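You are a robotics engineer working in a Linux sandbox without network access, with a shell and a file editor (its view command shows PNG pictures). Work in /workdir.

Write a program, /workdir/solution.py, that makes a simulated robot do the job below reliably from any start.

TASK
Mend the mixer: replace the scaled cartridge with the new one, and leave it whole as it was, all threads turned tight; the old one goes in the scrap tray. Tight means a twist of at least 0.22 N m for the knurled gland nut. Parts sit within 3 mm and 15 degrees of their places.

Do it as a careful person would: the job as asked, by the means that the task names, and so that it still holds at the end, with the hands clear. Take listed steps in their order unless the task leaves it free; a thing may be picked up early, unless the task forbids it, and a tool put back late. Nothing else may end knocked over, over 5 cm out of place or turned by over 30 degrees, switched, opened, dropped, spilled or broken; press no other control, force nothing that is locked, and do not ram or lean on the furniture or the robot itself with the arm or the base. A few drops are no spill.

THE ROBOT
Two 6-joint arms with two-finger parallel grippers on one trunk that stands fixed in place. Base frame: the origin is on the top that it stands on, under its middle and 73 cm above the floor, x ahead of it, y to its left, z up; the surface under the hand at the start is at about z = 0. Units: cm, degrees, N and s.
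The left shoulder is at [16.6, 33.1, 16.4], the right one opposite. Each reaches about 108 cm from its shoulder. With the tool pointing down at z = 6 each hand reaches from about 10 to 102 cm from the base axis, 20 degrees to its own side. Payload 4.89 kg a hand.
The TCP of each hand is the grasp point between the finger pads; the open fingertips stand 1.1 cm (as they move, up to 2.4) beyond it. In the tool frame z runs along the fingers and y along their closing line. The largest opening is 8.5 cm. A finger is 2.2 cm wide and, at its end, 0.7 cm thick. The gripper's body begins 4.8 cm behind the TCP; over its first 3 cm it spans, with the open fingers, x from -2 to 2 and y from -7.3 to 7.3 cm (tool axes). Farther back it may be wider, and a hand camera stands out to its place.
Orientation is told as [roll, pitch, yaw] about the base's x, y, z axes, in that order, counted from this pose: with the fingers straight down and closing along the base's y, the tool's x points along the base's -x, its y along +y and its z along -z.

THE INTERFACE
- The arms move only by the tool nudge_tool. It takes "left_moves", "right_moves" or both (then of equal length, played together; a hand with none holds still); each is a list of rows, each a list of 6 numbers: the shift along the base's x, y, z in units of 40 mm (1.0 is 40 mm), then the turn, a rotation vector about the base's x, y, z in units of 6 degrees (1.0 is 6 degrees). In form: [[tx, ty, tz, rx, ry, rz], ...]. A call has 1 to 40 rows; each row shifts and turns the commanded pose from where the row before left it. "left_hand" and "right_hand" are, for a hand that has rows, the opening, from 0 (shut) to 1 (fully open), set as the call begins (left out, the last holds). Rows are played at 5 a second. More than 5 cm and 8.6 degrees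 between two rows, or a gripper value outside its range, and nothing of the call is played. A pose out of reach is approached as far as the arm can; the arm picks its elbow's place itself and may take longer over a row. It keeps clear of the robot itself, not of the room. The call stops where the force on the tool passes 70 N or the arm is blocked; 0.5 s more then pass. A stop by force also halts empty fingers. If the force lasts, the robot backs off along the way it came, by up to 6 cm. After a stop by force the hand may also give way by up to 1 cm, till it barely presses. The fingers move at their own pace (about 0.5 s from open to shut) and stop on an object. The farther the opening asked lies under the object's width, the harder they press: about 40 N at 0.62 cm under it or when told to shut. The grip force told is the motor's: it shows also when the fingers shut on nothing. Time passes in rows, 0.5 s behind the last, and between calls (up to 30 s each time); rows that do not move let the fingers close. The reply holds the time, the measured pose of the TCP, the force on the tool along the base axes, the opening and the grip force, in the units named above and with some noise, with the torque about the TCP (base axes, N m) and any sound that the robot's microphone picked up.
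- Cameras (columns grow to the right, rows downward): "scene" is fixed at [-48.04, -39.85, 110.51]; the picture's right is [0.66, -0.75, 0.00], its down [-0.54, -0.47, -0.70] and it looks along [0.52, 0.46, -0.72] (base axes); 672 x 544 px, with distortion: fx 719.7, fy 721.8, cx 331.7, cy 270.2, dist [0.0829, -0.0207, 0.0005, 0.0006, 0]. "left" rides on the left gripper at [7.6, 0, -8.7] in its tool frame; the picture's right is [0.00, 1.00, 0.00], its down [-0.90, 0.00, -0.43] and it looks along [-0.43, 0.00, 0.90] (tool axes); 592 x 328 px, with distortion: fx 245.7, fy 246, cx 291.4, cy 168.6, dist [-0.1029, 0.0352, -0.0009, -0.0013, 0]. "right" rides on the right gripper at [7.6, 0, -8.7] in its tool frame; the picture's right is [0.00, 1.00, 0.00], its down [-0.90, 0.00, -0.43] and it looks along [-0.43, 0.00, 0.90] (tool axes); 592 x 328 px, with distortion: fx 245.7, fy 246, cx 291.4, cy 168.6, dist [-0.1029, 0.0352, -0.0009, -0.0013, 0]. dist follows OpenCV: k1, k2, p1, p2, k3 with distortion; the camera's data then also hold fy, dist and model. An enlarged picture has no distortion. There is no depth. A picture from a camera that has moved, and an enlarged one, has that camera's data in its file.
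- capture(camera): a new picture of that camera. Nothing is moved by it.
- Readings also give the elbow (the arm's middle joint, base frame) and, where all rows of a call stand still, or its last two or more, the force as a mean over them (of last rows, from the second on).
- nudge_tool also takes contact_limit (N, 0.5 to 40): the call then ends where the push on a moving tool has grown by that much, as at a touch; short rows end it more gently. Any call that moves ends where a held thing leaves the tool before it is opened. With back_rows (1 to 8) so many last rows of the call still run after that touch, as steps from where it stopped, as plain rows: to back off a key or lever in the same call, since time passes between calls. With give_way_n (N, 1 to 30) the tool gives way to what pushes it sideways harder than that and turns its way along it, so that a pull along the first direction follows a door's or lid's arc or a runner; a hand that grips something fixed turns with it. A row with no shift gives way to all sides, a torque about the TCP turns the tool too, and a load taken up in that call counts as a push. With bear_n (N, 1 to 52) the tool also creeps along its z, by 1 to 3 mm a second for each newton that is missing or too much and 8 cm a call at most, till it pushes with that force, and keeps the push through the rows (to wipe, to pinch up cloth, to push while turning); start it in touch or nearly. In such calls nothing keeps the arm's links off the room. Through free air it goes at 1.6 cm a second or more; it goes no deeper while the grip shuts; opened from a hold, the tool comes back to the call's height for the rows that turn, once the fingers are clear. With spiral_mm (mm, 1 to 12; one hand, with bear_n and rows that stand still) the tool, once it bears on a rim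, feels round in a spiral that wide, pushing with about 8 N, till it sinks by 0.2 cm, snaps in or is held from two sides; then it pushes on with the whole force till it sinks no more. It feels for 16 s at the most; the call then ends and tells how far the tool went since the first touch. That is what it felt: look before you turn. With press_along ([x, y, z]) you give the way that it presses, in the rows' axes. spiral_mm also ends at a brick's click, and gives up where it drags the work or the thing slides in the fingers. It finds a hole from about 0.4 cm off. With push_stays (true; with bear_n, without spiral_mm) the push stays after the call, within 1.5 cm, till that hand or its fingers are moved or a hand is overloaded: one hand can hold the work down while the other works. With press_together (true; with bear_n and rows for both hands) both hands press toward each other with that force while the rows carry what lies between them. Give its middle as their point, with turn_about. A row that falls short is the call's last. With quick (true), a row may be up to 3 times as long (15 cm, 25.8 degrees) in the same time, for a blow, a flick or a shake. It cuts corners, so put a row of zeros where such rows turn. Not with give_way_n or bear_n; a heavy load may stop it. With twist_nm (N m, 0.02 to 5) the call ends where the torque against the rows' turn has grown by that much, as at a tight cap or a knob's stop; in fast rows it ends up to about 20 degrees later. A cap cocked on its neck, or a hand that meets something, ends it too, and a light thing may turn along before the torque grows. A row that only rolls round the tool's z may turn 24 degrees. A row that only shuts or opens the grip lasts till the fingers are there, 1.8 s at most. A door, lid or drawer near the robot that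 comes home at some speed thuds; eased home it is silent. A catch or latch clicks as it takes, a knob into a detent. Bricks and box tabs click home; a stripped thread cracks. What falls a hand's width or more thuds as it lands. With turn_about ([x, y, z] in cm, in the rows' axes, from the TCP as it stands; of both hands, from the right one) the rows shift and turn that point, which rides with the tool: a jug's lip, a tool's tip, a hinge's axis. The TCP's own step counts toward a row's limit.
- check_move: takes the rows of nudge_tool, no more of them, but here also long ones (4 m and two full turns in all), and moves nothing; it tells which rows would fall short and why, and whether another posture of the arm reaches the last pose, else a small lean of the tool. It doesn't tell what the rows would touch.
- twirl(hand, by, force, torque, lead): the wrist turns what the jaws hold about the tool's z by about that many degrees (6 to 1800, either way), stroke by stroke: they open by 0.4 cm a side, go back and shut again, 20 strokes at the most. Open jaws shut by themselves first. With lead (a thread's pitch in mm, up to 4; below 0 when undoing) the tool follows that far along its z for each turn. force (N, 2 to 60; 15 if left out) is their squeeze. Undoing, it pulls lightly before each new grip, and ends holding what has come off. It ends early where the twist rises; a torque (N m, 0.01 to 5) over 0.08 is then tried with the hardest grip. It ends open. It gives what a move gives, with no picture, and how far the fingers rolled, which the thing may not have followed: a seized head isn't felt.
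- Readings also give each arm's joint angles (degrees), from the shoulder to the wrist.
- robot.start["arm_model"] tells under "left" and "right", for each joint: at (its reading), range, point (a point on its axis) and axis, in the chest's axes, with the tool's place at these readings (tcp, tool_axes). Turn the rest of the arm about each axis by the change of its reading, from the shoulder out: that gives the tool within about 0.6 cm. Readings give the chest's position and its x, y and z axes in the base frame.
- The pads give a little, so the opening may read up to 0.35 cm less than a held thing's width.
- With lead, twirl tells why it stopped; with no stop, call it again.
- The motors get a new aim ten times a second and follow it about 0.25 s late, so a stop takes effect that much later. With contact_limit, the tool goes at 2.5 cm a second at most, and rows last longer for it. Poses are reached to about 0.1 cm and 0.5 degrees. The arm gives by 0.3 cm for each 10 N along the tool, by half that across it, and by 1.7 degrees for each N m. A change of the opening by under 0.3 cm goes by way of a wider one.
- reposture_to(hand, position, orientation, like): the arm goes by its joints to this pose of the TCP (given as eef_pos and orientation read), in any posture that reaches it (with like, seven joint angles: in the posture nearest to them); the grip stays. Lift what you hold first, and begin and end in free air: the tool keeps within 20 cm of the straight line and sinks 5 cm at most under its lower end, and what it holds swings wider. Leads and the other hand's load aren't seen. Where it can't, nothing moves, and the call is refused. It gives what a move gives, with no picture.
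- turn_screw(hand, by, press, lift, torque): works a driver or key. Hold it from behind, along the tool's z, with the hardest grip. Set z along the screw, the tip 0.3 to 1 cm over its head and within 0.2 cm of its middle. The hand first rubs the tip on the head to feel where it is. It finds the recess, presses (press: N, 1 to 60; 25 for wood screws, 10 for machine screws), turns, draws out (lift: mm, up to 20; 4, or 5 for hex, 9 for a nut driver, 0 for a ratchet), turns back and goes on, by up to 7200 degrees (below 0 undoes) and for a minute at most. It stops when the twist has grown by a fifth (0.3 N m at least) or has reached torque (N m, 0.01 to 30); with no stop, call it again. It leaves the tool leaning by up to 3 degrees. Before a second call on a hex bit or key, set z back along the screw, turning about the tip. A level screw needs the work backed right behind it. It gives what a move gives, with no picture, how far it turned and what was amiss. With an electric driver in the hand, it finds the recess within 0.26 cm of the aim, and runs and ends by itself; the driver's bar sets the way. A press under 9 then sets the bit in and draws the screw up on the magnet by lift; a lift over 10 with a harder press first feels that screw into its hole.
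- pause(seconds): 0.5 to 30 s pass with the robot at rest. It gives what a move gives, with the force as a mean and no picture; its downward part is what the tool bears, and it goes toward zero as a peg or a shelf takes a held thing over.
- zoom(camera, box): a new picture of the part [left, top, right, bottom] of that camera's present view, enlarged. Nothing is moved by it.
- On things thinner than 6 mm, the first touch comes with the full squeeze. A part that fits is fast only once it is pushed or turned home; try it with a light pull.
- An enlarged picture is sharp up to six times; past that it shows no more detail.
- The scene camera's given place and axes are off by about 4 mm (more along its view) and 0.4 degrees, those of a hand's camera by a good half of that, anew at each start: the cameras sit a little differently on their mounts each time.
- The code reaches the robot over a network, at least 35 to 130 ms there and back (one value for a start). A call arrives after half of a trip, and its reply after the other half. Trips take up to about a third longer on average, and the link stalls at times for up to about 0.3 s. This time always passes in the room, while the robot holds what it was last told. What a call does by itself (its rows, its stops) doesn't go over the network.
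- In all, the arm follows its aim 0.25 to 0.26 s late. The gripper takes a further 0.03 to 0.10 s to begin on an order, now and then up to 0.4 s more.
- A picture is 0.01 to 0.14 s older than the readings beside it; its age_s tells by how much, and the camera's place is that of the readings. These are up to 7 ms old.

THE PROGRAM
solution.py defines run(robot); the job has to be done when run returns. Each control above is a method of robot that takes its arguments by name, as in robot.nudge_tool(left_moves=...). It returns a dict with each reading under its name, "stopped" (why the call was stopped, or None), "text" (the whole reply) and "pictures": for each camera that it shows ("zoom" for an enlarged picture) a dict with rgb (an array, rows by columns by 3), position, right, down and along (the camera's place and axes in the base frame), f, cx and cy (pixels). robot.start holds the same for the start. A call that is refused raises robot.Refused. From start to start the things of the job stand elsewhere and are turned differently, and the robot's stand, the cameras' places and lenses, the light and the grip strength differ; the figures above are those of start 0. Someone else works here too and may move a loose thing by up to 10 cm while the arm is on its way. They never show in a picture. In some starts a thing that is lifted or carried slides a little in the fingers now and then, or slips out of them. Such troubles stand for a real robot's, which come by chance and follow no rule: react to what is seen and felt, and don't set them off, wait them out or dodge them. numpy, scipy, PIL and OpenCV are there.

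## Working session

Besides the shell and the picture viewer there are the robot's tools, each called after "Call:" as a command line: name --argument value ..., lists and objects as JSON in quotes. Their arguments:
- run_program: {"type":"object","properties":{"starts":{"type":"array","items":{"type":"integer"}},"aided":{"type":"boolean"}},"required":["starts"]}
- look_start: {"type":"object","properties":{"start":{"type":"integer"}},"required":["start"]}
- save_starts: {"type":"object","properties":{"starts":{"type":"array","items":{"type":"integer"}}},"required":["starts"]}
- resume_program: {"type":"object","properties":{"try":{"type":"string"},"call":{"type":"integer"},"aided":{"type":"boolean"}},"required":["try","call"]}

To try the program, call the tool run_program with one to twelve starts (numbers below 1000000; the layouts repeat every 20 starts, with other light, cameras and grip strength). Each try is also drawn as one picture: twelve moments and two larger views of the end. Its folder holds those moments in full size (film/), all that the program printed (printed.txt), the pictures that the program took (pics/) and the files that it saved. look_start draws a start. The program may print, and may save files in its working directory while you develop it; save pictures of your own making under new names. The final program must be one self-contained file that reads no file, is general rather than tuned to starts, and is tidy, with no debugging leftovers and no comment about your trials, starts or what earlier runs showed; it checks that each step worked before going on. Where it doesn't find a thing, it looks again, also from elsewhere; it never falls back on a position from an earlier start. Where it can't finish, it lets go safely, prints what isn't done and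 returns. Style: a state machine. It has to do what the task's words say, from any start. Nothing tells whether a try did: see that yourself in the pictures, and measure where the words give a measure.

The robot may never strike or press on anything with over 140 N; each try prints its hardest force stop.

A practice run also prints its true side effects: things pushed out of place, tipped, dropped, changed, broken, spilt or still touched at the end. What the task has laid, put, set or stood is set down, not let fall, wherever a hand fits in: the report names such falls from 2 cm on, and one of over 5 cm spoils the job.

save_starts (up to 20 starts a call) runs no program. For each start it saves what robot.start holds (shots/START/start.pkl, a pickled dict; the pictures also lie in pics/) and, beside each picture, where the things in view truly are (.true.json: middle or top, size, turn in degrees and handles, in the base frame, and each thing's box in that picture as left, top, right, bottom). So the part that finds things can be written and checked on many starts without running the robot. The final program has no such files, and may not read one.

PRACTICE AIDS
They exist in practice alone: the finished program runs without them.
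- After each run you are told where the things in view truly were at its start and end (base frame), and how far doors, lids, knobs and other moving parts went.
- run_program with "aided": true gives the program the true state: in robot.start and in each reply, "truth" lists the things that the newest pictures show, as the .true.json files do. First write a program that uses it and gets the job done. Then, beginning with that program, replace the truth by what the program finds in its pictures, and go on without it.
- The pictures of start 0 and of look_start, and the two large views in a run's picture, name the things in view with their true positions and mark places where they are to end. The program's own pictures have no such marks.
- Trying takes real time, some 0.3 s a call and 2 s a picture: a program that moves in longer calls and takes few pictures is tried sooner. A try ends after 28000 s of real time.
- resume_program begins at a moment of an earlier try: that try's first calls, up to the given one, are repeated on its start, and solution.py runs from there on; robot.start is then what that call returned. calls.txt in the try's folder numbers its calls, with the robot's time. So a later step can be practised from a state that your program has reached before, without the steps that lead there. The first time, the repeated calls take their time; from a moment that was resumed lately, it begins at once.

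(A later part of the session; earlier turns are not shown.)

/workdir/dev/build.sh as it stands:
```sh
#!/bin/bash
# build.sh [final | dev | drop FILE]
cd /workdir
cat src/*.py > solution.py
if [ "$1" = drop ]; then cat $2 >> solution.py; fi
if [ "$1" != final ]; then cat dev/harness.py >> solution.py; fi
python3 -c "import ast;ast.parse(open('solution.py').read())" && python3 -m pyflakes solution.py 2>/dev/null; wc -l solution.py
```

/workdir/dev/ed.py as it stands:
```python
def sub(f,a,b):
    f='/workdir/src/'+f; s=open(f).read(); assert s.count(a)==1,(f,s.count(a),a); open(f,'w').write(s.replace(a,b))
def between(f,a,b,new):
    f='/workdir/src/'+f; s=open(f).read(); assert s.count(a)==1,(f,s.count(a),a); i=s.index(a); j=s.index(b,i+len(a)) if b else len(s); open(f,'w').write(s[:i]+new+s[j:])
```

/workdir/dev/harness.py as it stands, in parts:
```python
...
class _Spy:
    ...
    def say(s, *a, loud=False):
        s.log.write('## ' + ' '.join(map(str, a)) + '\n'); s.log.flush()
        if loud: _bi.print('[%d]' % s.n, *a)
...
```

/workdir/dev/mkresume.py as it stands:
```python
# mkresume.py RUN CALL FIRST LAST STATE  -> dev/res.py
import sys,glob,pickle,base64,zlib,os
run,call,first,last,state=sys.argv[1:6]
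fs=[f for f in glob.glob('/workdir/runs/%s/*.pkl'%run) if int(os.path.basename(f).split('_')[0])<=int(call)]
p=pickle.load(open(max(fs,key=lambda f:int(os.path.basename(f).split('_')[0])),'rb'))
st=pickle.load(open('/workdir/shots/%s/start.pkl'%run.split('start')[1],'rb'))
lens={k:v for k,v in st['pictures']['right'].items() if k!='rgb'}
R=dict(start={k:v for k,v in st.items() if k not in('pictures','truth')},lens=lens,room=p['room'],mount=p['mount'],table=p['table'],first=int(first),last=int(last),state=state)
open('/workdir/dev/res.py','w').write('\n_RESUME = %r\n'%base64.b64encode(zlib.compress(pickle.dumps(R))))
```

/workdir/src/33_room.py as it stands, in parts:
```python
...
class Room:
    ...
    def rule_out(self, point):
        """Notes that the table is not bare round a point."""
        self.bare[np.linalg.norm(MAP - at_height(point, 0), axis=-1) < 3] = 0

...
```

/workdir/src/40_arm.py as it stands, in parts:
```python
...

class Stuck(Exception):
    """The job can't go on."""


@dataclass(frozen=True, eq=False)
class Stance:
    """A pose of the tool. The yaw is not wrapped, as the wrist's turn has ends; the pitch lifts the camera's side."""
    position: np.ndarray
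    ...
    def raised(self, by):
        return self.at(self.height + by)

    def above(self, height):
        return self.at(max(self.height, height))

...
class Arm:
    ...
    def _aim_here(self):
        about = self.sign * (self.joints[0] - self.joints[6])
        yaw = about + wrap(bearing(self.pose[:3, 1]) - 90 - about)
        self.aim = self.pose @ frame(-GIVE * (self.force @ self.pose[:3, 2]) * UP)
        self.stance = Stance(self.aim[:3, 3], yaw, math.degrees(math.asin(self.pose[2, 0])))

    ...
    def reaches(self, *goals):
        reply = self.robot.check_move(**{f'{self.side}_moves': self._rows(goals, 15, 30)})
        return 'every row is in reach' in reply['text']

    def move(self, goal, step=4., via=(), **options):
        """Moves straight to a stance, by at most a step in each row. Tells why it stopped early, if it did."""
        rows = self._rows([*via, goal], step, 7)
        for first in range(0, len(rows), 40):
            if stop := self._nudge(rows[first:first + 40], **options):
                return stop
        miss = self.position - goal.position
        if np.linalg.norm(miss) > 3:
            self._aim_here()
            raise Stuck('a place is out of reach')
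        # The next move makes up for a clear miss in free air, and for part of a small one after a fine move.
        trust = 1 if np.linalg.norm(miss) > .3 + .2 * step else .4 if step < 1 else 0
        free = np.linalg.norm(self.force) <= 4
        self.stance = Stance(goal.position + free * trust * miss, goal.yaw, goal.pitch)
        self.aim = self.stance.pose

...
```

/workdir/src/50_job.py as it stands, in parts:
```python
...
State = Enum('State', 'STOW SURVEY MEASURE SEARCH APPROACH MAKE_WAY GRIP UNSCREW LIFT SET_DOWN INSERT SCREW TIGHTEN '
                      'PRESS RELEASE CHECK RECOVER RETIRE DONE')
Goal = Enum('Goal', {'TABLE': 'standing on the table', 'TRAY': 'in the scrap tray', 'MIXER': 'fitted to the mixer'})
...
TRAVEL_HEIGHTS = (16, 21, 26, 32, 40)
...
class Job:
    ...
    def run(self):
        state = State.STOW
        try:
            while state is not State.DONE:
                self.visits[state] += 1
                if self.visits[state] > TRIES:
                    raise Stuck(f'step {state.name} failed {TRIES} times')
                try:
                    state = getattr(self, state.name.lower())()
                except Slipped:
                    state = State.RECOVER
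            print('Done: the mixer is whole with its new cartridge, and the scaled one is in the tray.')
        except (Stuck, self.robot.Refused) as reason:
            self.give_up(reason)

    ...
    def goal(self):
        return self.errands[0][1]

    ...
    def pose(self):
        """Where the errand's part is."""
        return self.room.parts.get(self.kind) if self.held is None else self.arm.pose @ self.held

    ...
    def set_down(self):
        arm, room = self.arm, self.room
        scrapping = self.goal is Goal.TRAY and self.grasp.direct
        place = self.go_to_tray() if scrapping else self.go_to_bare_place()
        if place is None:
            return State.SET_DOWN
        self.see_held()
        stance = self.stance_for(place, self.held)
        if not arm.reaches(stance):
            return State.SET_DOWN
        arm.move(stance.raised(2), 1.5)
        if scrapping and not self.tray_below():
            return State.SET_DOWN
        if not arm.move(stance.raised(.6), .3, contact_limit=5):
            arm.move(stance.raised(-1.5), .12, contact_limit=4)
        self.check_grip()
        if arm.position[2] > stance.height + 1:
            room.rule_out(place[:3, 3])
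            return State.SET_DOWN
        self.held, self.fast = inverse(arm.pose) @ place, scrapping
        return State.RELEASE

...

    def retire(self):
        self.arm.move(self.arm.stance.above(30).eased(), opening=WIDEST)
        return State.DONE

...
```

```bash
cd /workdir; ls runs/055_start492 | head -70; wc -l runs/055_start492/log.txt; tail -130 runs/055_start492/log.txt | cut -c1-300
```

```text
011_survey_new-tab.pkl
014_survey_new-tab.pkl
017_survey_new-tab.pkl
020_survey_new-tab.pkl
023_survey_new-tab.pkl
026_measure_new-tab.pkl
029_measure_new-tab.pkl
033_measure_new-tab.pkl
037_measure_new-tab.pkl
040_measure_new-tab.pkl
043_search_new-tab.pkl
044_search_new-tab.pkl
047_approach_lever-tab.pkl
049_approach_lever-tab.pkl
055_lift_lever-tab.pkl
065_search_lever-tab.pkl
066_search_lever-tab.pkl
070_approach_lever-tab.pkl
072_approach_lever-tab.pkl
079_lift_lever-tab.pkl
128_set_down_lever-tab.pkl
129_set_down_lever-tab.pkl
139_search_lever-tab.pkl
140_search_lever-tab.pkl
141_search_lever-tab.pkl
145_approach_lever-tab.pkl
147_approach_lever-tab.pkl
153_lift_lever-tab.pkl
157_set_down_lever-tab.pkl
158_set_down_lever-tab.pkl
181_set_down_lever-tab.pkl
calls.txt
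film
film.png
log.txt
pics
printed.txt
solution.py
204 runs/055_start492/log.txt
68 nudge {moves: 14, hand: 1.0} t=84.4 p=[40.27, 3.72, 16.15] o=[0.2, -29.8, 89.7] F=[-0.4, -0.6, -0.5] T=0.01 w=8.51 gf=0.1 
69 nudge {moves: 3} t=85.7 p=[40.2, 3.82, 10.94] o=[0.2, -29.8, 89.6] F=[-0.5, 0.1, -0.8] T=-0.04 w=8.51 gf=0.0 
70 zoom approach_lever-tab
##    refit lever 0.70 foot [40.13  4.25  2.14] tilt 180 yaw 177 | err [-0.05 -0.15 -0.03] tilt 180 dyaw 178 (0.1s)
##    find_resting lever 0.70 foot [40.13  4.25  2.14] tilt 180 yaw 177 | err [-0.05 -0.15 -0.03] tilt 180 dyaw 178 (1.4s)
71 nudge {moves: 7, hand: 0.54} t=89.4 p=[40.19, 3.74, 5.63] o=[0.2, -29.8, 90.1] F=[1.0, -0.2, -0.3] T=0.05 w=4.63 gf=0.0 
72 zoom approach_lever-tab
##    refit lever 0.61 foot [40.12  4.18  2.14] tilt 180 yaw 176 | err [-0.05 -0.25 -0.03] tilt 180 dyaw 177 (0.1s)
##    find_resting lever 0.62 foot [40.13  4.2   2.14] tilt 180 yaw -84 | err [-2.18  1.82 -0.03] tilt 180 dyaw -83 (1.5s)
## GRIP lever-tab 2 t 89.4
73 nudge {moves: 1, hand: 0.54} t=92.1 p=[40.19, 3.74, 5.63] o=[0.2, -29.8, 90.1] F=[0.9, 0.1, 1.2] T=-0.01 w=4.63 gf=0.0 
74 nudge {moves: 6, contact_limit: 6} t=93.9 p=[40.02, 3.69, 3.74] o=[0.2, -29.8, 90.1] F=[1.2, -0.3, -0.6] T=0.01 w=4.63 gf=0.1 
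75 nudge {moves: 1} t=94.8 p=[40.13, 3.72, 3.78] o=[0.2, -29.8, 90.1] F=[-0.1, 0.4, -0.5] T=0.0 w=4.63 gf=0.2 
76 nudge {moves: 1, hand: 0.0} t=96.4 p=[40.11, 3.72, 3.78] o=[0.2, -29.8, 90.1] F=[0.1, 0.0, 0.1] T=0.01 w=2.49 gf=32.9 
## LIFT lever-tab 2 t 96.4
77 nudge {moves: 6} t=98.3 p=[40.2, 3.63, 5.26] o=[0.2, -29.8, 90.1] F=[-0.4, -0.1, -0.7] T=0.02 w=2.49 gf=32.8 
78 nudge {moves: 8} t=100.5 p=[40.28, 3.5, 15.99] o=[0.2, -29.8, 90.1] F=[-0.5, 0.0, -1.0] T=0.01 w=2.49 gf=32.2 
79 zoom lift_lever-tab
##    find_in_hand lever 0.44 foot [40.28  3.96 14.36] tilt 180 yaw 176 | err [ 0.01 -0.28 -0.01] tilt 180 dyaw 176 (0.1s)
## SET_DOWN lever-tab 2 t 100.5
   check right hand would fall short: row 6 (row 6: the arm would meet the other arm; short by 12.2 cm and 0.0 degrees; no clear posture reaches the last pose from here;
   check right hand would fall short: row 8 (row 8: the arm would meet the other arm; short by 12.5 cm and 0.0 degrees; no clear posture reaches the last pose from here;
   check right hand would fall short: row 6, 8 (row 6: joint 3 at its end (1 is at the shoulder); short by 0.2 cm and 4.0 degrees; no clear posture reaches the last pose
   check right hand would fall short: row 5, 6, 7, 8, 9, 10 (row 5: the arm would meet the other arm; short by 1.8 cm and 4.0 degrees; no clear posture reaches the last 
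   check right hand would fall short: row 5, 6, 7, 8, 9, 10 (row 5: the arm would meet the other arm; short by 1.7 cm and 3.0 degrees; no clear posture reaches the last 
   check right hand would fall short: row 6 (row 6: the arm would meet the other arm; short by 13.9 cm and 0.0 degrees; no clear posture reaches the last pose from here;
   check right hand would fall short: row 8 (row 8: the arm would meet the other arm; short by 13.9 cm and 0.0 degrees; no clear posture reaches the last pose from here;
   check right hand would fall short: row 8 (row 8: the arm would meet the other arm; short by 13.9 cm and 0.0 degrees; no clear posture reaches the last pose from here;
   check right hand would fall short: row 7, 8, 10 (row 7: the arm would meet the other arm; short by 0.1 cm and 6.0 degrees; no clear posture reaches the last pose from
   check right hand would fall short: row 6, 7, 8, 9, 10 (row 6: the arm would meet the other arm; short by 0.1 cm and 15.0 degrees; no clear posture reaches the last po
   check right hand would fall short: row 6 (row 6: the arm would meet the other arm; short by 13.3 cm and 0.0 degrees; no clear posture reaches the last pose from here;
   check right hand would fall short: row 6, 8 (row 6: joint 3 at its end (1 is at the shoulder); short by 0.3 cm and 4.0 degrees; no clear posture reaches the last pose
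   check right hand would fall short: row 5, 6, 7, 8 (row 5: the arm would meet the other arm; short by 0.0 cm and 12.0 degrees; no clear posture reaches the last pose f
   check right hand would fall short: row 5, 6, 7, 8, 9, 10 (row 5: the arm would meet the other arm; short by 3.0 cm and 6.0 degrees; no clear posture reaches the last 
   check right hand would fall short: row 5, 6, 7, 8, 9, 10 (row 5: the arm would meet the other arm; short by 2.9 cm and 5.0 degrees; no clear posture reaches the last 
   check right hand would fall short: row 5, 6 (row 5: the arm would meet the other arm; short by 0.0 cm and 3.0 degrees; no clear posture reaches the last pose from her
   check right hand would fall short: row 7, 8 (row 7: the arm would meet the other arm; short by 1.4 cm and 0.0 degrees; no clear posture reaches the last pose from her
   check right hand would fall short: row 7, 8 (row 7: the arm would meet the other arm; short by 1.1 cm and 0.0 degrees; no clear posture reaches the last pose from her
   check right hand would fall short: row 7, 8, 9, 10 (row 7: the arm would meet the other arm; short by 0.0 cm and 12.0 degrees; no clear posture reaches the last pose 
   check right hand would fall short: row 5, 6, 7, 8, 9, 10 (row 5: the arm would meet the other arm; short by 2.6 cm and 5.0 degrees; no clear posture reaches the last 
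   check right hand would fall short: row 5 (row 5: the arm would meet the robot's body; short by 7.1 cm and 0.0 degrees; no clear posture reaches the last pose from her
   check right hand would fall short: row 6 (row 6: the arm would meet the other arm; short by 14.0 cm and 2.0 degrees; no clear posture reaches the last pose from here;
   check right hand would fall short: row 6, 7, 8 (row 6: joint 3 at its end (1 is at the shoulder); short by 0.2 cm and 4.0 degrees; no clear posture reaches the last p
   check right hand would fall short: row 6, 7, 8 (row 6: joint 3 at its end (1 is at the shoulder); short by 0.1 cm and 11.0 degrees; no clear posture reaches the last 
   check right hand would fall short: row 5, 6, 7, 8, 9, 10 (row 5: the arm would meet the other arm; short by 3.4 cm and 6.0 degrees; no clear posture reaches the last 
   check right hand would fall short: row 5, 6, 7, 8, 9, 10 (row 5: the arm would meet the other arm; short by 3.3 cm and 6.0 degrees; no clear posture reaches the last 
   check right hand would fall short: row 6 (row 6: the arm would meet the other arm; short by 14.0 cm and 2.0 degrees; no clear posture reaches the last pose from here;
   check right hand would fall short: row 7, 8 (row 7: the arm would meet the other arm; short by 0.9 cm and 0.0 degrees; no clear posture reaches the last pose from her
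   check right hand would fall short: row 7, 8 (row 7: the arm would meet the other arm; short by 0.6 cm and 0.0 degrees; no clear posture reaches the last pose from her
   check right hand would fall short: row 7, 8, 9, 10 (row 7: the arm would meet the other arm; short by 0.0 cm and 13.0 degrees; no clear posture reaches the last pose 
   check right hand would fall short: row 5, 6, 7, 8, 9, 10 (row 5: the arm would meet the other arm; short by 1.8 cm and 3.0 degrees; no clear posture reaches the last 
   check right hand would fall short: row 4, 5 (row 4: the arm would meet the robot's body; short by 2.7 cm and 0.0 degrees; no clear posture reaches the last pose from 
   check right hand would fall short: row 5, 6 (row 5: the arm would meet the other arm; short by 0.0 cm and 7.0 degrees; no clear posture reaches the last pose from her
   check right hand would fall short: row 7, 8 (row 7: the arm would meet the other arm; short by 2.5 cm and 0.0 degrees; no clear posture reaches the last pose from her
   check right hand would fall short: row 6, 7, 8 (row 6: the arm would meet the other arm; short by 0.1 cm and 10.0 degrees; no clear posture reaches the last pose from
   check right hand would fall short: row 7, 8, 9, 10 (row 7: the arm would meet the other arm; short by 0.1 cm and 18.0 degrees; no clear posture reaches the last pose 
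   check right hand would fall short: row 5, 6, 7, 8, 9, 10 (row 5: the arm would meet the other arm; short by 4.2 cm and 8.0 degrees; no clear posture reaches the last 
   check right hand would fall short: row 6 (row 6: the arm would meet the robot's body; short by 8.1 cm and 0.0 degrees; no clear posture reaches the last pose from her
127 nudge {moves: 25} t=115.3 p=[41.34, -28.25, 16.11] o=[0.3, 60.3, -30.4] F=[-0.3, -0.7, -1.1] T=-0.02 w=2.49 gf=33.2 
128 capture set_down_lever-tab
129 zoom set_down_lever-tab
##    find_in_hand lever 0.61 foot [ 39.95 -27.42  15.65] tilt 90 yaw 61 | err [ 0.07 -0.08  0.11] tilt 90 dyaw -52 (0.1s)
131 nudge {moves: 9} t=118.3 p=[41.48, -28.26, 3.91] o=[0.2, 60.0, -31.4] F=[0.3, -0.1, 0.0] T=0.05 w=2.49 gf=33.0 
132 nudge {moves: 5, contact_limit: 5} t=120.0 p=[41.38, -28.33, 2.33] o=[0.2, 60.0, -31.4] F=[-0.7, 0.8, -1.8] T=0.03 w=2.49 gf=32.3 
133 nudge {moves: 18, contact_limit: 4} t=121.4 p=[41.37, -28.32, 2.16] o=[0.1, 60.1, -31.5] F=[-0.4, 0.5, 0.5] T=-0.02 w=2.49 gf=32.7 stopped in row 4 (right hand): CONTACT
## RELEASE lever-tab 1 t 121.4
134 nudge {moves: 1, hand: 0.54} t=122.5 p=[41.38, -28.32, 2.15] o=[0.1, 60.1, -31.5] F=[0.4, 0.1, -0.7] T=0.03 w=4.6 gf=0.1 
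135 nudge {moves: 4} t=124.0 p=[41.19, -28.19, 8.09] o=[0.1, 59.9, -31.5] F=[0.5, -0.6, 0.7] T=0.02 w=4.6 gf=0.0 
## CHECK lever-tab 1 t 124.0
## SEARCH lever-tab 2 t 124.0
137 nudge {moves: 5} t=125.8 p=[41.37, -28.37, 15.93] o=[0.0, 30.3, -31.7] F=[-0.8, -0.5, 0.2] T=-0.01 w=4.6 gf=0.0 
138 nudge {moves: 8, hand: 1.0} t=128.0 p=[39.98, -27.42, 23.83] o=[0.1, 0.2, 8.4] F=[0.4, 0.5, 0.3] T=0.01 w=8.52 gf=0.1 
139 capture search_lever-tab
140 zoom search_lever-tab
##    find_resting lever 0.69 foot [ 39.99 -27.76   1.39] tilt 93 yaw 57 | err [0.05 0.01 0.2 ] tilt 90 dyaw 87 (1.5s)
141 zoom search_lever-tab
##    find_resting lever 0.71 foot [ 40.   -27.74   1.39] tilt 94 yaw 57 | err [0.06 0.02 0.15] tilt 90 dyaw 87 (1.4s)
## APPROACH lever-tab 3 t 128.0
143 nudge {moves: 8, hand: 1.0} t=133.9 p=[37.16, -28.28, 15.9] o=[0.2, -30.0, -33.0] F=[-0.6, -0.5, 0.3] T=0.0 w=8.52 gf=0.1 
144 nudge {moves: 3} t=135.2 p=[37.25, -28.23, 9.04] o=[0.2, -29.9, -32.9] F=[0.5, 0.0, 0.0] T=-0.02 w=8.52 gf=0.0 
145 zoom approach_lever-tab
##    refit lever 0.71 foot [ 39.95 -27.74   1.3 ] tilt 89 yaw 57 | err [ 0.02  0.04 -0.11] tilt 90 dyaw 87 (0.1s)
##    find_resting lever 0.71 foot [ 39.95 -27.74   1.3 ] tilt 89 yaw 57 | err [ 0.02  0.04 -0.11] tilt 90 dyaw 87 (1.3s)
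146 nudge {moves: 4, hand: 0.99} t=138.3 p=[37.36, -28.18, 6.01] o=[0.2, -29.9, -32.9] F=[0.5, 0.1, -0.5] T=0.02 w=8.52 gf=0.0 
147 zoom approach_lever-tab
##    refit lever 0.68 foot [ 40.04 -27.78   1.31] tilt 89 yaw 57 | err [ 0.1   0.01 -0.06] tilt 90 dyaw 87 (0.1s)
##    find_resting lever 0.68 foot [ 40.04 -27.78   1.31] tilt 89 yaw 57 | err [ 0.1   0.01 -0.06] tilt 90 dyaw 87 (1.4s)
## GRIP lever-tab 3 t 138.3
148 nudge {moves: 1, hand: 0.99} t=140.9 p=[37.3, -28.17, 5.94] o=[0.1, -29.9, -33.3] F=[0.1, 0.9, 0.4] T=0.0 w=8.52 gf=0.1 
149 nudge {moves: 14, contact_limit: 6} t=144.3 p=[37.13, -28.26, 2.16] o=[0.2, -29.9, -33.4] F=[0.2, 0.4, -0.1] T=0.0 w=8.52 gf=0.1 
150 nudge {moves: 1, hand: 0.0} t=145.9 p=[37.14, -28.25, 2.21] o=[0.2, -29.9, -33.4] F=[-0.3, -0.7, 0.7] T=0.05 w=6.51 gf=32.0 
## LIFT lever-tab 3 t 145.9
151 nudge {moves: 5} t=147.6 p=[37.19, -28.33, 3.6] o=[0.1, -29.9, -33.4] F=[0.5, 0.0, -1.0] T=-0.01 w=6.51 gf=32.1 
152 nudge {moves: 9} t=150.1 p=[36.99, -28.06, 16.02] o=[0.2, -29.9, -33.4] F=[-0.7, 0.2, -0.9] T=0.02 w=6.51 gf=32.4 
153 zoom lift_lever-tab
##    find_in_hand lever 0.66 foot [ 39.92 -27.58  15.09] tilt 89 yaw 58 | err [ 0.1  -0.03 -0.06] tilt 90 dyaw 88 (0.1s)
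## SET_DOWN lever-tab 3 t 150.1
156 nudge {moves: 25} t=156.6 p=[18.95, 21.89, 16.09] o=[0.0, 58.0, 89.4] F=[0.2, -0.4, -0.8] T=-0.03 w=6.51 gf=32.9 
157 capture set_down_lever-tab
158 zoom set_down_lever-tab
##    find_in_hand lever 0.54 foot [16.91 21.03 13.63] tilt 4 yaw 172 | err [-0.06 -0.11 -0.35] tilt 2 dyaw -1 (0.1s)
160 nudge {moves: 8} t=159.0 p=[18.91, 21.95, 8.68] o=[0.3, 59.5, 89.4] F=[-0.1, 0.1, -1.2] T=0.01 w=6.51 gf=32.7 right hand out of reach, approached as far as the arm can: row 6 (row 6: the arm would meet the other arm; short by 1.3 cm and 0.0 degrees)
## Gave up: a place is out of reach.
   check right hand would fall short: row 1 (row 1: the arm would meet the other arm; short by 2.5 cm and 16.0 degrees; another posture of the arm reaches the last pose)
   check right hand would fall short: row 1, 2, 3, 4, 5, 6 (row 1: the arm would meet the other arm; short by 3.9 cm and 28.0 degrees; another posture of the arm reaches
   check right hand would fall short: row 1, 2, 3, 4, 5, 6, 7 (row 1: the arm would meet the other arm; short by 3.3 cm and 25.0 degrees; another posture of the arm reac
   check right hand would fall short: row 1, 2, 3, 4, 5, 6, 7 (row 1: the arm would meet the other arm; short by 3.3 cm and 28.0 degrees; another posture of the arm reac
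   check right hand would fall short: row 1, 2, 3 (row 1: the arm would meet the other arm; short by 3.0 cm and 18.0 degrees; another posture of the arm reaches the last
   check right hand would fall short: row 1, 2, 3, 4, 5, 6 (row 1: the arm would meet the other arm; short by 4.1 cm and 28.0 degrees; another posture of the arm reaches
   check right hand would fall short: row 1, 2, 3, 4, 5, 6, 7 (row 1: the arm would meet the other arm; short by 3.2 cm and 25.0 degrees; another posture of the arm reac
   check right hand would fall short: row 1, 2, 3, 4, 5, 6, 7 (row 1: the arm would meet the other arm; short by 3.2 cm and 28.0 degrees; another posture of the arm reac
   check right hand would fall short: row 1, 2, 3, 4 (row 1: the arm would meet the other arm; short by 3.0 cm and 19.0 degrees; another posture of the arm reaches the l
   check right hand would fall short: row 1, 2, 3, 4, 5, 6 (row 1: the arm would meet the other arm; short by 4.0 cm and 28.0 degrees; another posture of the arm reaches
   check right hand would fall short: row 1, 2, 3, 4, 5, 6, 7 (row 1: the arm would meet the other arm; short by 3.2 cm and 25.0 degrees; another posture of the arm reac
   check right hand would fall short: row 1, 2, 3, 4, 5, 6, 7 (row 1: the arm would meet the other arm; short by 3.2 cm and 28.0 degrees; another posture of the arm reac
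   check right hand would fall short: row 1, 2, 3, 4, 5, 6 (row 1: the arm would meet the other arm; short by 3.3 cm and 20.0 degrees; another posture of the arm reaches
   check right hand would fall short: row 1, 2, 3, 4, 5, 6 (row 1: the arm would meet the other arm; short by 4.2 cm and 28.0 degrees; another posture of the arm reaches
   check right hand would fall short: row 1, 2, 3, 4, 5, 6, 7 (row 1: the arm would meet the other arm; short by 3.4 cm and 25.0 degrees; another posture of the arm reac
   check right hand would fall short: row 1, 2, 3, 4, 5, 6, 7 (row 1: the arm would meet the other arm; short by 3.4 cm and 28.0 degrees; another posture of the arm reac
179 nudge {moves: 5} t=163.9 p=[18.95, 21.87, 16.03] o=[0.1, 29.8, 89.0] F=[-0.7, -0.3, 0.1] T=0.02 w=6.51 gf=32.2 
180 nudge {moves: 10} t=166.7 p=[15.24, 20.94, 16.04] o=[0.1, 61.8, 59.1] F=[0.0, -0.8, -0.7] T=-0.01 w=6.51 gf=32.2 
181 capture set_down_lever-tab
182 nudge {moves: 40, contact_limit: 5} t=175.6 p=[15.35, 20.9, 3.96] o=[0.2, 61.8, 59.2] F=[-0.5, -0.4, -1.0] T=-0.02 w=6.51 gf=32.3 
183 nudge {moves: 10, contact_limit: 5} t=178.0 p=[15.25, 20.8, 2.1] o=[0.2, 61.8, 59.2] F=[-0.8, 0.0, -0.2] T=0.01 w=6.51 gf=32.4 stopped in row 9 (right hand): CONTACT
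184 nudge {moves: 1, hand: 0.99} t=179.0 p=[15.19, 20.7, 2.12] o=[0.2, 61.8, 59.2] F=[0.0, -0.6, 0.5] T=0.01 w=8.49 gf=0.0 
## RETIRE lever-tab 0 t 179.0
185 nudge {moves: 7, hand: 1.0} t=181.1 p=[15.29, 20.99, 30.23] o=[-0.3, 29.7, 58.6] F=[0.2, 0.5, 0.1] T=0.01 w=8.49 gf=0.0 
## Not done: lever standing on the table; dome standing on the table; gland nut standing on the table; pressure ring standing on the table; scaled cartridge in the scrap tray; new cartridge fitted to the mixer; pressure ring fitted to the mixer; gland nut fitted to the mixer; dome fitted to the mixe
## t 181.1 real 158 extra: reco:lever-tab#59 sear:lever-tab#62 ap gr li se sear:lever-tab#135 ap gr li se
## {'nudge_tool': 66, 'check_move': 33, 'capture': 11, 'zoom': 20, 'pause': 1, 'check_move_no': 54}
```

```bash
cd /workdir/dev; cat > e18.py <<'EOF'
from ed import *
sub('40_arm','''class Stuck(Exception):
    """The job can't go on."""
''','''class Stuck(Exception):
    """The job can't go on."""


class FellShort(Stuck):
    """The arm didn't get to where it was sent."""
''')
sub('40_arm',"raise Stuck('a place is out of reach')","raise FellShort('a place is out of reach')")
sub('50_job',"'PRESS RELEASE CHECK RECOVER RETIRE DONE')","'PRESS RELEASE CHECK RECOVER BACK_OFF RETIRE DONE')")
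sub('50_job','''                    state = State.RECOVER
''','''                    state = State.RECOVER
                except FellShort:
                    state = State.BACK_OFF
''')
sub('50_job','''        if not arm.reaches(stance):
            return State.SET_DOWN
        arm.move(stance.raised(2), 1.5)''','''        arm.move(stance.raised(2), 1.5)''')
sub('50_job','''    def retire(self):''','''    def back_off(self):
        """The arm fell short: draws the hand up, and sees to it that the next try is a different one."""
        self.arm.move(self.arm.stance.above(TRAVEL_HEIGHTS[0]), 1.5)
        if self.grasp is None:
            return State.SURVEY
        if self.held is None:
            self.missed.append(self.grasp)
            return State.SEARCH
        self.room.rule_out(self.pose[:3, 3])
        return State.SET_DOWN

    def retire(self):''')
EOF
cat ed.py; python3 e18.py; cd ..; ls shots | tr '\n' ' '; dev/build.sh final
```

```text
def sub(f,a,b):
    f='/workdir/src/'+f; s=open(f).read(); assert s.count(a)==1,(f,s.count(a),a); open(f,'w').write(s.replace(a,b))
def between(f,a,b,new):
    f='/workdir/src/'+f; s=open(f).read(); assert s.count(a)==1,(f,s.count(a),a); i=s.index(a); j=s.index(b,i+len(a)) if b else len(s); open(f,'w').write(s[:i]+new+s[j:])
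0 1 10 11 12 13 14 15 16 17 18 19 2 223 229 232 236 244 248 3 4 446 466 474 5 6 7 8 9 1541 solution.pyTraceback (most recent call last):
  File "/workdir/dev/e18.py", line 2, in <module>
    sub('40_arm','''class Stuck(Exception):
    ~~~^^^^^^^^^^^^^^^^^^^^^^^^^^^^^^^^^^^^
        """The job can't go on."""
        ^^^^^^^^^^^^^^^^^^^^^^^^^^
    ...<5 lines>...
        """The arm didn't get to where it was sent."""
        ^^^^^^^^^^^^^^^^^^^^^^^^^^^^^^^^^^^^^^^^^^^^^^
    ''')
    ^^^^
  File "/workdir/dev/ed.py", line 2, in sub
    f='/workdir/src/'+f; s=open(f).read(); assert s.count(a)==1,(f,s.count(a),a); open(f,'w').write(s.replace(a,b))
                           ~~~~^^^
FileNotFoundError: [Errno 2] No such file or directory: '/workdir/src/40_arm'
```

Call:
save_starts --starts '[492,495]'

```text
shots/492: start.pkl, pics/000_scene.true.json, pics/000_right.true.json, pics/000_left.true.json
shots/495: start.pkl, pics/000_scene.true.json, pics/000_right.true.json, pics/000_left.true.json
```

```bash
cd /workdir/dev; sed -i "s/'40_arm'/'40_arm.py'/; s/'50_job'/'50_job.py'/" e18.py; python3 e18.py; cd ..; python3 dev/mkresume.py 055_start492 139 1 2 SEARCH; dev/build.sh drop dev/res.py
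```

```text
1654 solution.py
```

Call:
resume_program --try "055_start492" --call 135 --aided true

```text
start 492: the program ran to its end; ended at 165 s after 30 calls; force stops 0; side effects: none; picture: runs/058_start492/film.png
truly, at the start (base frame, cm): new cartridge middle [44.9, 18.1, 3.2], turned 87.0 degrees; mixer lever middle [32.0, 15.0, 10.0], turned -90.0 degrees; chrome dome middle [34.0, 15.0, 6.9], turned -90.0 degrees; scrap tray top [32.2, -14.1, 0.4], turned -79.0 degrees; mixer leaflet middle [59.2, 22.1, 13.3], turned -93.0 degrees; scrap tray middle [32.2, -14.1, 1.3], turned -79.0 degrees
truly, at the end (base frame, cm): new cartridge middle [44.9, 18.1, 3.2], turned 87.0 degrees; mixer lever middle [19.0, 20.8, 1.1], turned 83.0 degrees; chrome dome middle [34.0, 15.0, 6.9], turned -90.0 degrees; scaled cartridge middle [34.0, 15.0, 7.2], turned -90.0 degrees; scrap tray top [32.2, -14.1, 0.4], turned -79.0 degrees; mixer leaflet middle [59.2, 22.1, 13.3], turned -93.0 degrees
[30] Traceback (most recent call last):
  File "solution.py", line 1652, in run
    try: job.run()
         ~~~~~~~^^
  File "solution.py", line 1064, in run
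    state = getattr(self, state.name.lower())()
  File "solution.py", line 1619, in g
    return f()
  File "solution.py", line 1134, in search
    near = (self.room.mixer if self.pose is None else self.pose)[:3, 3]
                               ^^^^^^^^^
  File "solution.py", line 1084, in pose
    return self.room.parts.get(self.kind) if self.held is None else self.arm.pose @ self.held
                               ^^^^^^^^^
  File "solution.py", line 1075, in kind
    return self.errands[0][0]
           ~~~~~~~~~~~~^^^
IndexError: list index out of range

[30] t 165.0 real 29 extra: sear:lever-tab#0 sear:#30
```

```bash
cd /workdir; tail -50 runs/058_start492/log.txt | cut -c1-420 | head -36
```

```text
##    find_resting lever 0.67 foot [ 39.96 -27.74   1.3 ] tilt 89 yaw 57 | err [ 0.03  0.04 -0.08] tilt 90 dyaw 87 (1.0s)
## GRIP lever-tab 1 t 135.1
12 nudge {moves: 1, hand: 0.99} t=137.2 p=[37.29, -28.24, 6.0] o=[0.0, -29.7, -32.8] F=[-0.6, -0.3, -0.2] T=0.0 w=8.55 gf=0.0 
13 nudge {moves: 14, contact_limit: 6} t=140.7 p=[37.17, -28.34, 2.18] o=[0.0, -29.7, -32.9] F=[0.0, 0.6, -0.2] T=0.0 w=8.55 gf=0.1 
14 nudge {moves: 1, hand: 0.0} t=142.2 p=[37.16, -28.34, 2.2] o=[0.1, -29.7, -32.9] F=[-0.7, 0.2, -0.6] T=0.01 w=6.51 gf=32.4 
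## LIFT lever-tab 1 t 142.2
15 nudge {moves: 5} t=143.9 p=[37.2, -28.32, 3.59] o=[0.0, -29.7, -32.8] F=[0.6, -0.3, -0.5] T=-0.02 w=6.51 gf=32.8 
16 nudge {moves: 9} t=146.4 p=[37.03, -28.08, 16.06] o=[0.1, -29.7, -32.9] F=[-0.5, -0.5, -0.9] T=-0.03 w=6.51 gf=32.5 
17 zoom lift_lever-tab
##    find_in_hand lever 0.62 foot [ 39.82 -27.52  15.16] tilt 89 yaw 58 | err [ 0.    0.02 -0.01] tilt 90 dyaw 88 (0.1s)
## SET_DOWN lever-tab 1 t 146.4
20 nudge {moves: 25} t=152.7 p=[18.96, 21.79, 16.07] o=[-0.6, 58.3, 89.0] F=[0.8, -0.5, -0.1] T=0.01 w=6.51 gf=31.8 
21 capture set_down_lever-tab
22 zoom set_down_lever-tab
##    find_in_hand lever 0.54 foot [16.93 20.9  13.56] tilt 4 yaw 172 | err [-0.15 -0.13 -0.41] tilt 2 dyaw -2 (0.1s)
23 nudge {moves: 8} t=155.3 p=[18.97, 22.02, 4.54] o=[-0.2, 61.4, 87.7] F=[-0.3, -0.4, -0.3] T=0.0 w=6.51 gf=32.2 
24 nudge {moves: 5, contact_limit: 5} t=157.0 p=[19.09, 21.92, 3.02] o=[-0.2, 61.4, 87.7] F=[-0.2, -0.1, 0.2] T=0.01 w=6.51 gf=32.4 
25 nudge {moves: 18, contact_limit: 4} t=159.7 p=[19.08, 21.94, 2.1] o=[-0.1, 61.4, 87.7] F=[0.4, 0.4, -0.1] T=0.02 w=6.51 gf=32.5 stopped in row 10 (right hand): CONTACT
## RELEASE lever-tab 1 t 159.7
26 nudge {moves: 1, hand: 0.99} t=160.8 p=[19.08, 21.94, 2.1] o=[-0.1, 61.4, 87.7] F=[0.4, -0.2, 0.3] T=0.02 w=8.47 gf=0.1 
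27 nudge {moves: 4} t=162.2 p=[19.09, 21.99, 8.01] o=[-0.1, 61.2, 87.7] F=[0.3, -0.2, 0.0] T=-0.02 w=8.47 gf=0.0 
## CHECK lever-tab 1 t 162.2
28 zoom check_lever-tab
##    refit lever 0.63 foot [17.1  21.14  0.  ] tilt 0 yaw 173 | err [ 0.02  0.09 -0.03] tilt 0 dyaw -0 (0.1s)
## RETIRE  1 t 162.2
29 nudge {moves: 6, hand: 1.0} t=164.1 p=[18.59, 22.29, 25.82] o=[-0.3, 36.2, 87.8] F=[0.4, -0.2, 0.0] T=0.02 w=8.47 gf=0.0 right hand out of reach, approached as far as the arm can: row 5 (row 5: the arm would meet the other arm; short by 0.6 cm and 1.0 degrees)
## BACK_OFF  1 t 164.1
30 nudge {moves: 1} t=165.0 p=[18.73, 22.17, 25.78] o=[0.2, 36.0, 88.2] F=[-0.5, -0.1, -0.5] T=-0.02 w=8.47 gf=0.1 
## SEARCH  1 t 165.0
## Traceback (most recent call last):
  File "solution.py", line 1652, in run
    try: job.run()
         ~~~~~~~^^
  File "solution.py", line 1064, in run
    state = getattr(self, state.name.lower())()
  File "solution.py", line 1619, in g
```

```bash
cd /workdir/dev; cat > e19.py <<'EOF'
from ed import *
between('50_job.py','''        if self.grasp is None:
            return State.SURVEY''','''    def retire(self):''','''        if self.grasp is None:
            return State.SURVEY
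        if self.held is not None:
            self.room.rule_out(self.pose[:3, 3])
            return State.SET_DOWN
        self.missed.append(self.grasp)
        return State.SEARCH if self.errands else State.DONE

''')
EOF
python3 e19.py; cd ..; python3 dev/mkresume.py 055_start492 139 1 3 SEARCH
cat >> dev/res.py <<'EOF'
def _DROP(spy, job, short):
    mv = job.arm.move; done = set()
    def move(goal, step=4., **k):
        key = spy.tag
        if key not in done and (key == 'set_down_lever-tab' and step == 1.5 or key == 'approach_dome-tab' and step == .8):
            done.add(key); mv(goal.raised(3.5), step, **k); job.arm._aim_here(); spy.say('FORCED shortfall', key, loud=True); raise FellShort('forced')
        return mv(goal, step, **k)
    job.arm.move = move
EOF
dev/build.sh drop dev/res.py
```

```text
1662 solution.py
```

Call:
resume_program --try "055_start492" --call 135 --aided true

```text
start 492: the program ran to its end; ended at 232 s after 87 calls; force stops 0; side effects: none; picture: runs/059_start492/film.png
truly, at the start (base frame, cm): new cartridge middle [44.9, 18.1, 3.2], turned 87.0 degrees; mixer lever middle [32.0, 15.0, 10.0], turned -90.0 degrees; chrome dome middle [34.0, 15.0, 6.9], turned -90.0 degrees; scrap tray top [32.2, -14.1, 0.4], turned -79.0 degrees; mixer leaflet middle [59.2, 22.1, 13.3], turned -93.0 degrees; scrap tray middle [32.2, -14.1, 1.3], turned -79.0 degrees
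truly, at the end (base frame, cm): new cartridge middle [44.9, 18.1, 3.2], turned 87.0 degrees; mixer lever middle [43.9, -18.9, 1.1], turned -36.0 degrees; knurled gland nut middle [34.0, 15.0, 6.9], turned -90.0 degrees; chrome dome middle [23.1, 5.1, 1.9], turned -66.0 degrees; scaled cartridge middle [34.0, 15.0, 7.2], turned -90.0 degrees; scrap tray top [32.2, -14.1, 0.4], turned -79.0 degrees; scrap tray middle [32.2, -14.1, 1.3], turned -79.0 degrees; mixer leaflet middle [59.2, 22.1, 13.3], turned -93.0 degrees
[28] FORCED shortfall set_down_lever-tab
[50] FORCED shortfall approach_dome-tab
[87] Done: the mixer is whole with its new cartridge, and the scaled one is in the tray.
[87] t 232.4 real 80 extra: sear:lever-tab#0 ba ba back:lever-tab#31 se sear:dome-tab#51 ap se
```

```bash
cd /workdir; grep -n "FORCED" runs/059_start492/log.txt; sed -n '/SET_DOWN lever-tab 1/,/APPROACH dome-tab 1/p' runs/059_start492/log.txt | cut -c1-330 | grep -v "   check" 
```

```text
39:## FORCED shortfall set_down_lever-tab
70:## FORCED shortfall approach_dome-tab
## SET_DOWN lever-tab 1 t 157.4
25 nudge {moves: 25} t=163.8 p=[18.92, 21.59, 15.91] o=[-0.1, 59.3, 89.1] F=[-0.2, -0.4, -0.5] T=-0.01 w=6.47 gf=31.9 
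26 capture set_down_lever-tab
27 zoom set_down_lever-tab
##    find_in_hand lever 0.50 foot [16.85 20.78 13.39] tilt 3 yaw 174 | err [-0.1  -0.17 -0.51] tilt 0 dyaw -2 (0.0s)
28 nudge {moves: 6} t=166.1 p=[19.17, 21.76, 7.93] o=[-0.5, 61.9, 86.3] F=[-0.2, -0.3, -1.4] T=0.01 w=6.47 gf=31.8 
## FORCED shortfall set_down_lever-tab
## BACK_OFF lever-tab 1 t 166.1
29 nudge {moves: 6} t=167.4 p=[19.17, 21.73, 11.24] o=[-0.5, 61.8, 86.4] F=[0.5, 0.6, -1.4] T=-0.04 w=6.47 gf=32.4 right hand out of reach, approached as far as the arm can: row 3 (row 3: joint 3 at its end (1 is at the shoulder); short by 0.7 cm and 0.0 degrees)
## BACK_OFF lever-tab 2 t 167.4
30 nudge {moves: 4} t=168.4 p=[19.09, 21.59, 12.42] o=[0.4, 61.4, 87.2] F=[0.2, 0.8, -0.7] T=-0.01 w=6.47 gf=32.3 right hand out of reach, approached as far as the arm can: row 2 (row 2: joint 3 at its end (1 is at the shoulder); short by 1.3 cm and 0.0 degrees)
## BACK_OFF lever-tab 3 t 168.4
31 nudge {moves: 3} t=169.3 p=[19.1, 21.48, 12.94] o=[0.4, 61.4, 87.2] F=[-0.7, 0.3, -0.9] T=0.01 w=6.47 gf=31.8 right hand out of reach, approached as far as the arm can: row 1 (row 1: joint 3 at its end (1 is at the shoulder); short by 0.7 cm and 0.0 degrees)
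## BACK_OFF lever-tab 4 t 169.3
32 nudge {moves: 3} t=170.4 p=[19.04, 21.38, 14.02] o=[-0.2, 61.0, 86.7] F=[0.3, 0.4, -0.9] T=0.01 w=6.47 gf=32.4 right hand out of reach, approached as far as the arm can: row 2 (row 2: joint 3 at its end (1 is at the shoulder); short by 1.1 cm and 0.0 degrees)
## SET_DOWN lever-tab 2 t 170.4
35 nudge {moves: 5} t=172.7 p=[19.11, 21.17, 15.96] o=[0.1, 29.6, 86.7] F=[0.4, 0.1, -0.6] T=-0.02 w=6.47 gf=31.4 
36 nudge {moves: 23} t=178.0 p=[44.66, -19.47, 15.85] o=[-0.4, 61.3, -33.7] F=[0.2, 0.1, -1.2] T=0.01 w=6.47 gf=32.1 
37 capture set_down_lever-tab
38 zoom set_down_lever-tab
##    find_in_hand lever 0.55 foot [ 45.03 -17.23  13.37] tilt 2 yaw 51 | err [-0.1   0.23 -0.54] tilt 2 dyaw -3 (0.0s)
39 nudge {moves: 8} t=180.7 p=[44.61, -19.55, 4.4] o=[-0.5, 61.2, -33.7] F=[0.1, -0.2, -0.5] T=-0.03 w=6.47 gf=31.9 
40 nudge {moves: 5, contact_limit: 5} t=182.3 p=[44.58, -19.51, 2.95] o=[-0.4, 61.2, -33.7] F=[-0.1, -0.2, -0.2] T=-0.01 w=6.47 gf=31.6 
41 nudge {moves: 18, contact_limit: 4} t=185.0 p=[44.66, -19.4, 2.09] o=[-0.4, 61.2, -33.6] F=[-0.2, -0.2, 0.6] T=0.01 w=6.47 gf=32.4 stopped in row 10 (right hand): CONTACT
## RELEASE lever-tab 1 t 185.0
42 nudge {moves: 1, hand: 0.99} t=186.1 p=[44.66, -19.4, 2.09] o=[-0.3, 61.2, -33.6] F=[-0.5, -0.3, 0.4] T=-0.01 w=8.47 gf=0.0 
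43 nudge {moves: 4} t=187.6 p=[44.86, -19.52, 8.18] o=[0.4, 61.0, -33.3] F=[0.0, -0.3, 0.8] T=0.0 w=8.47 gf=0.1 
## CHECK lever-tab 1 t 187.6
44 zoom check_lever-tab
##    refit lever 0.63 foot [ 45.14 -17.28   0.  ] tilt 0 yaw 54 | err [ 0.1   0.06 -0.03] tilt 0 dyaw -0 (0.1s)
## APPROACH dome-tab 1 t 187.6
```

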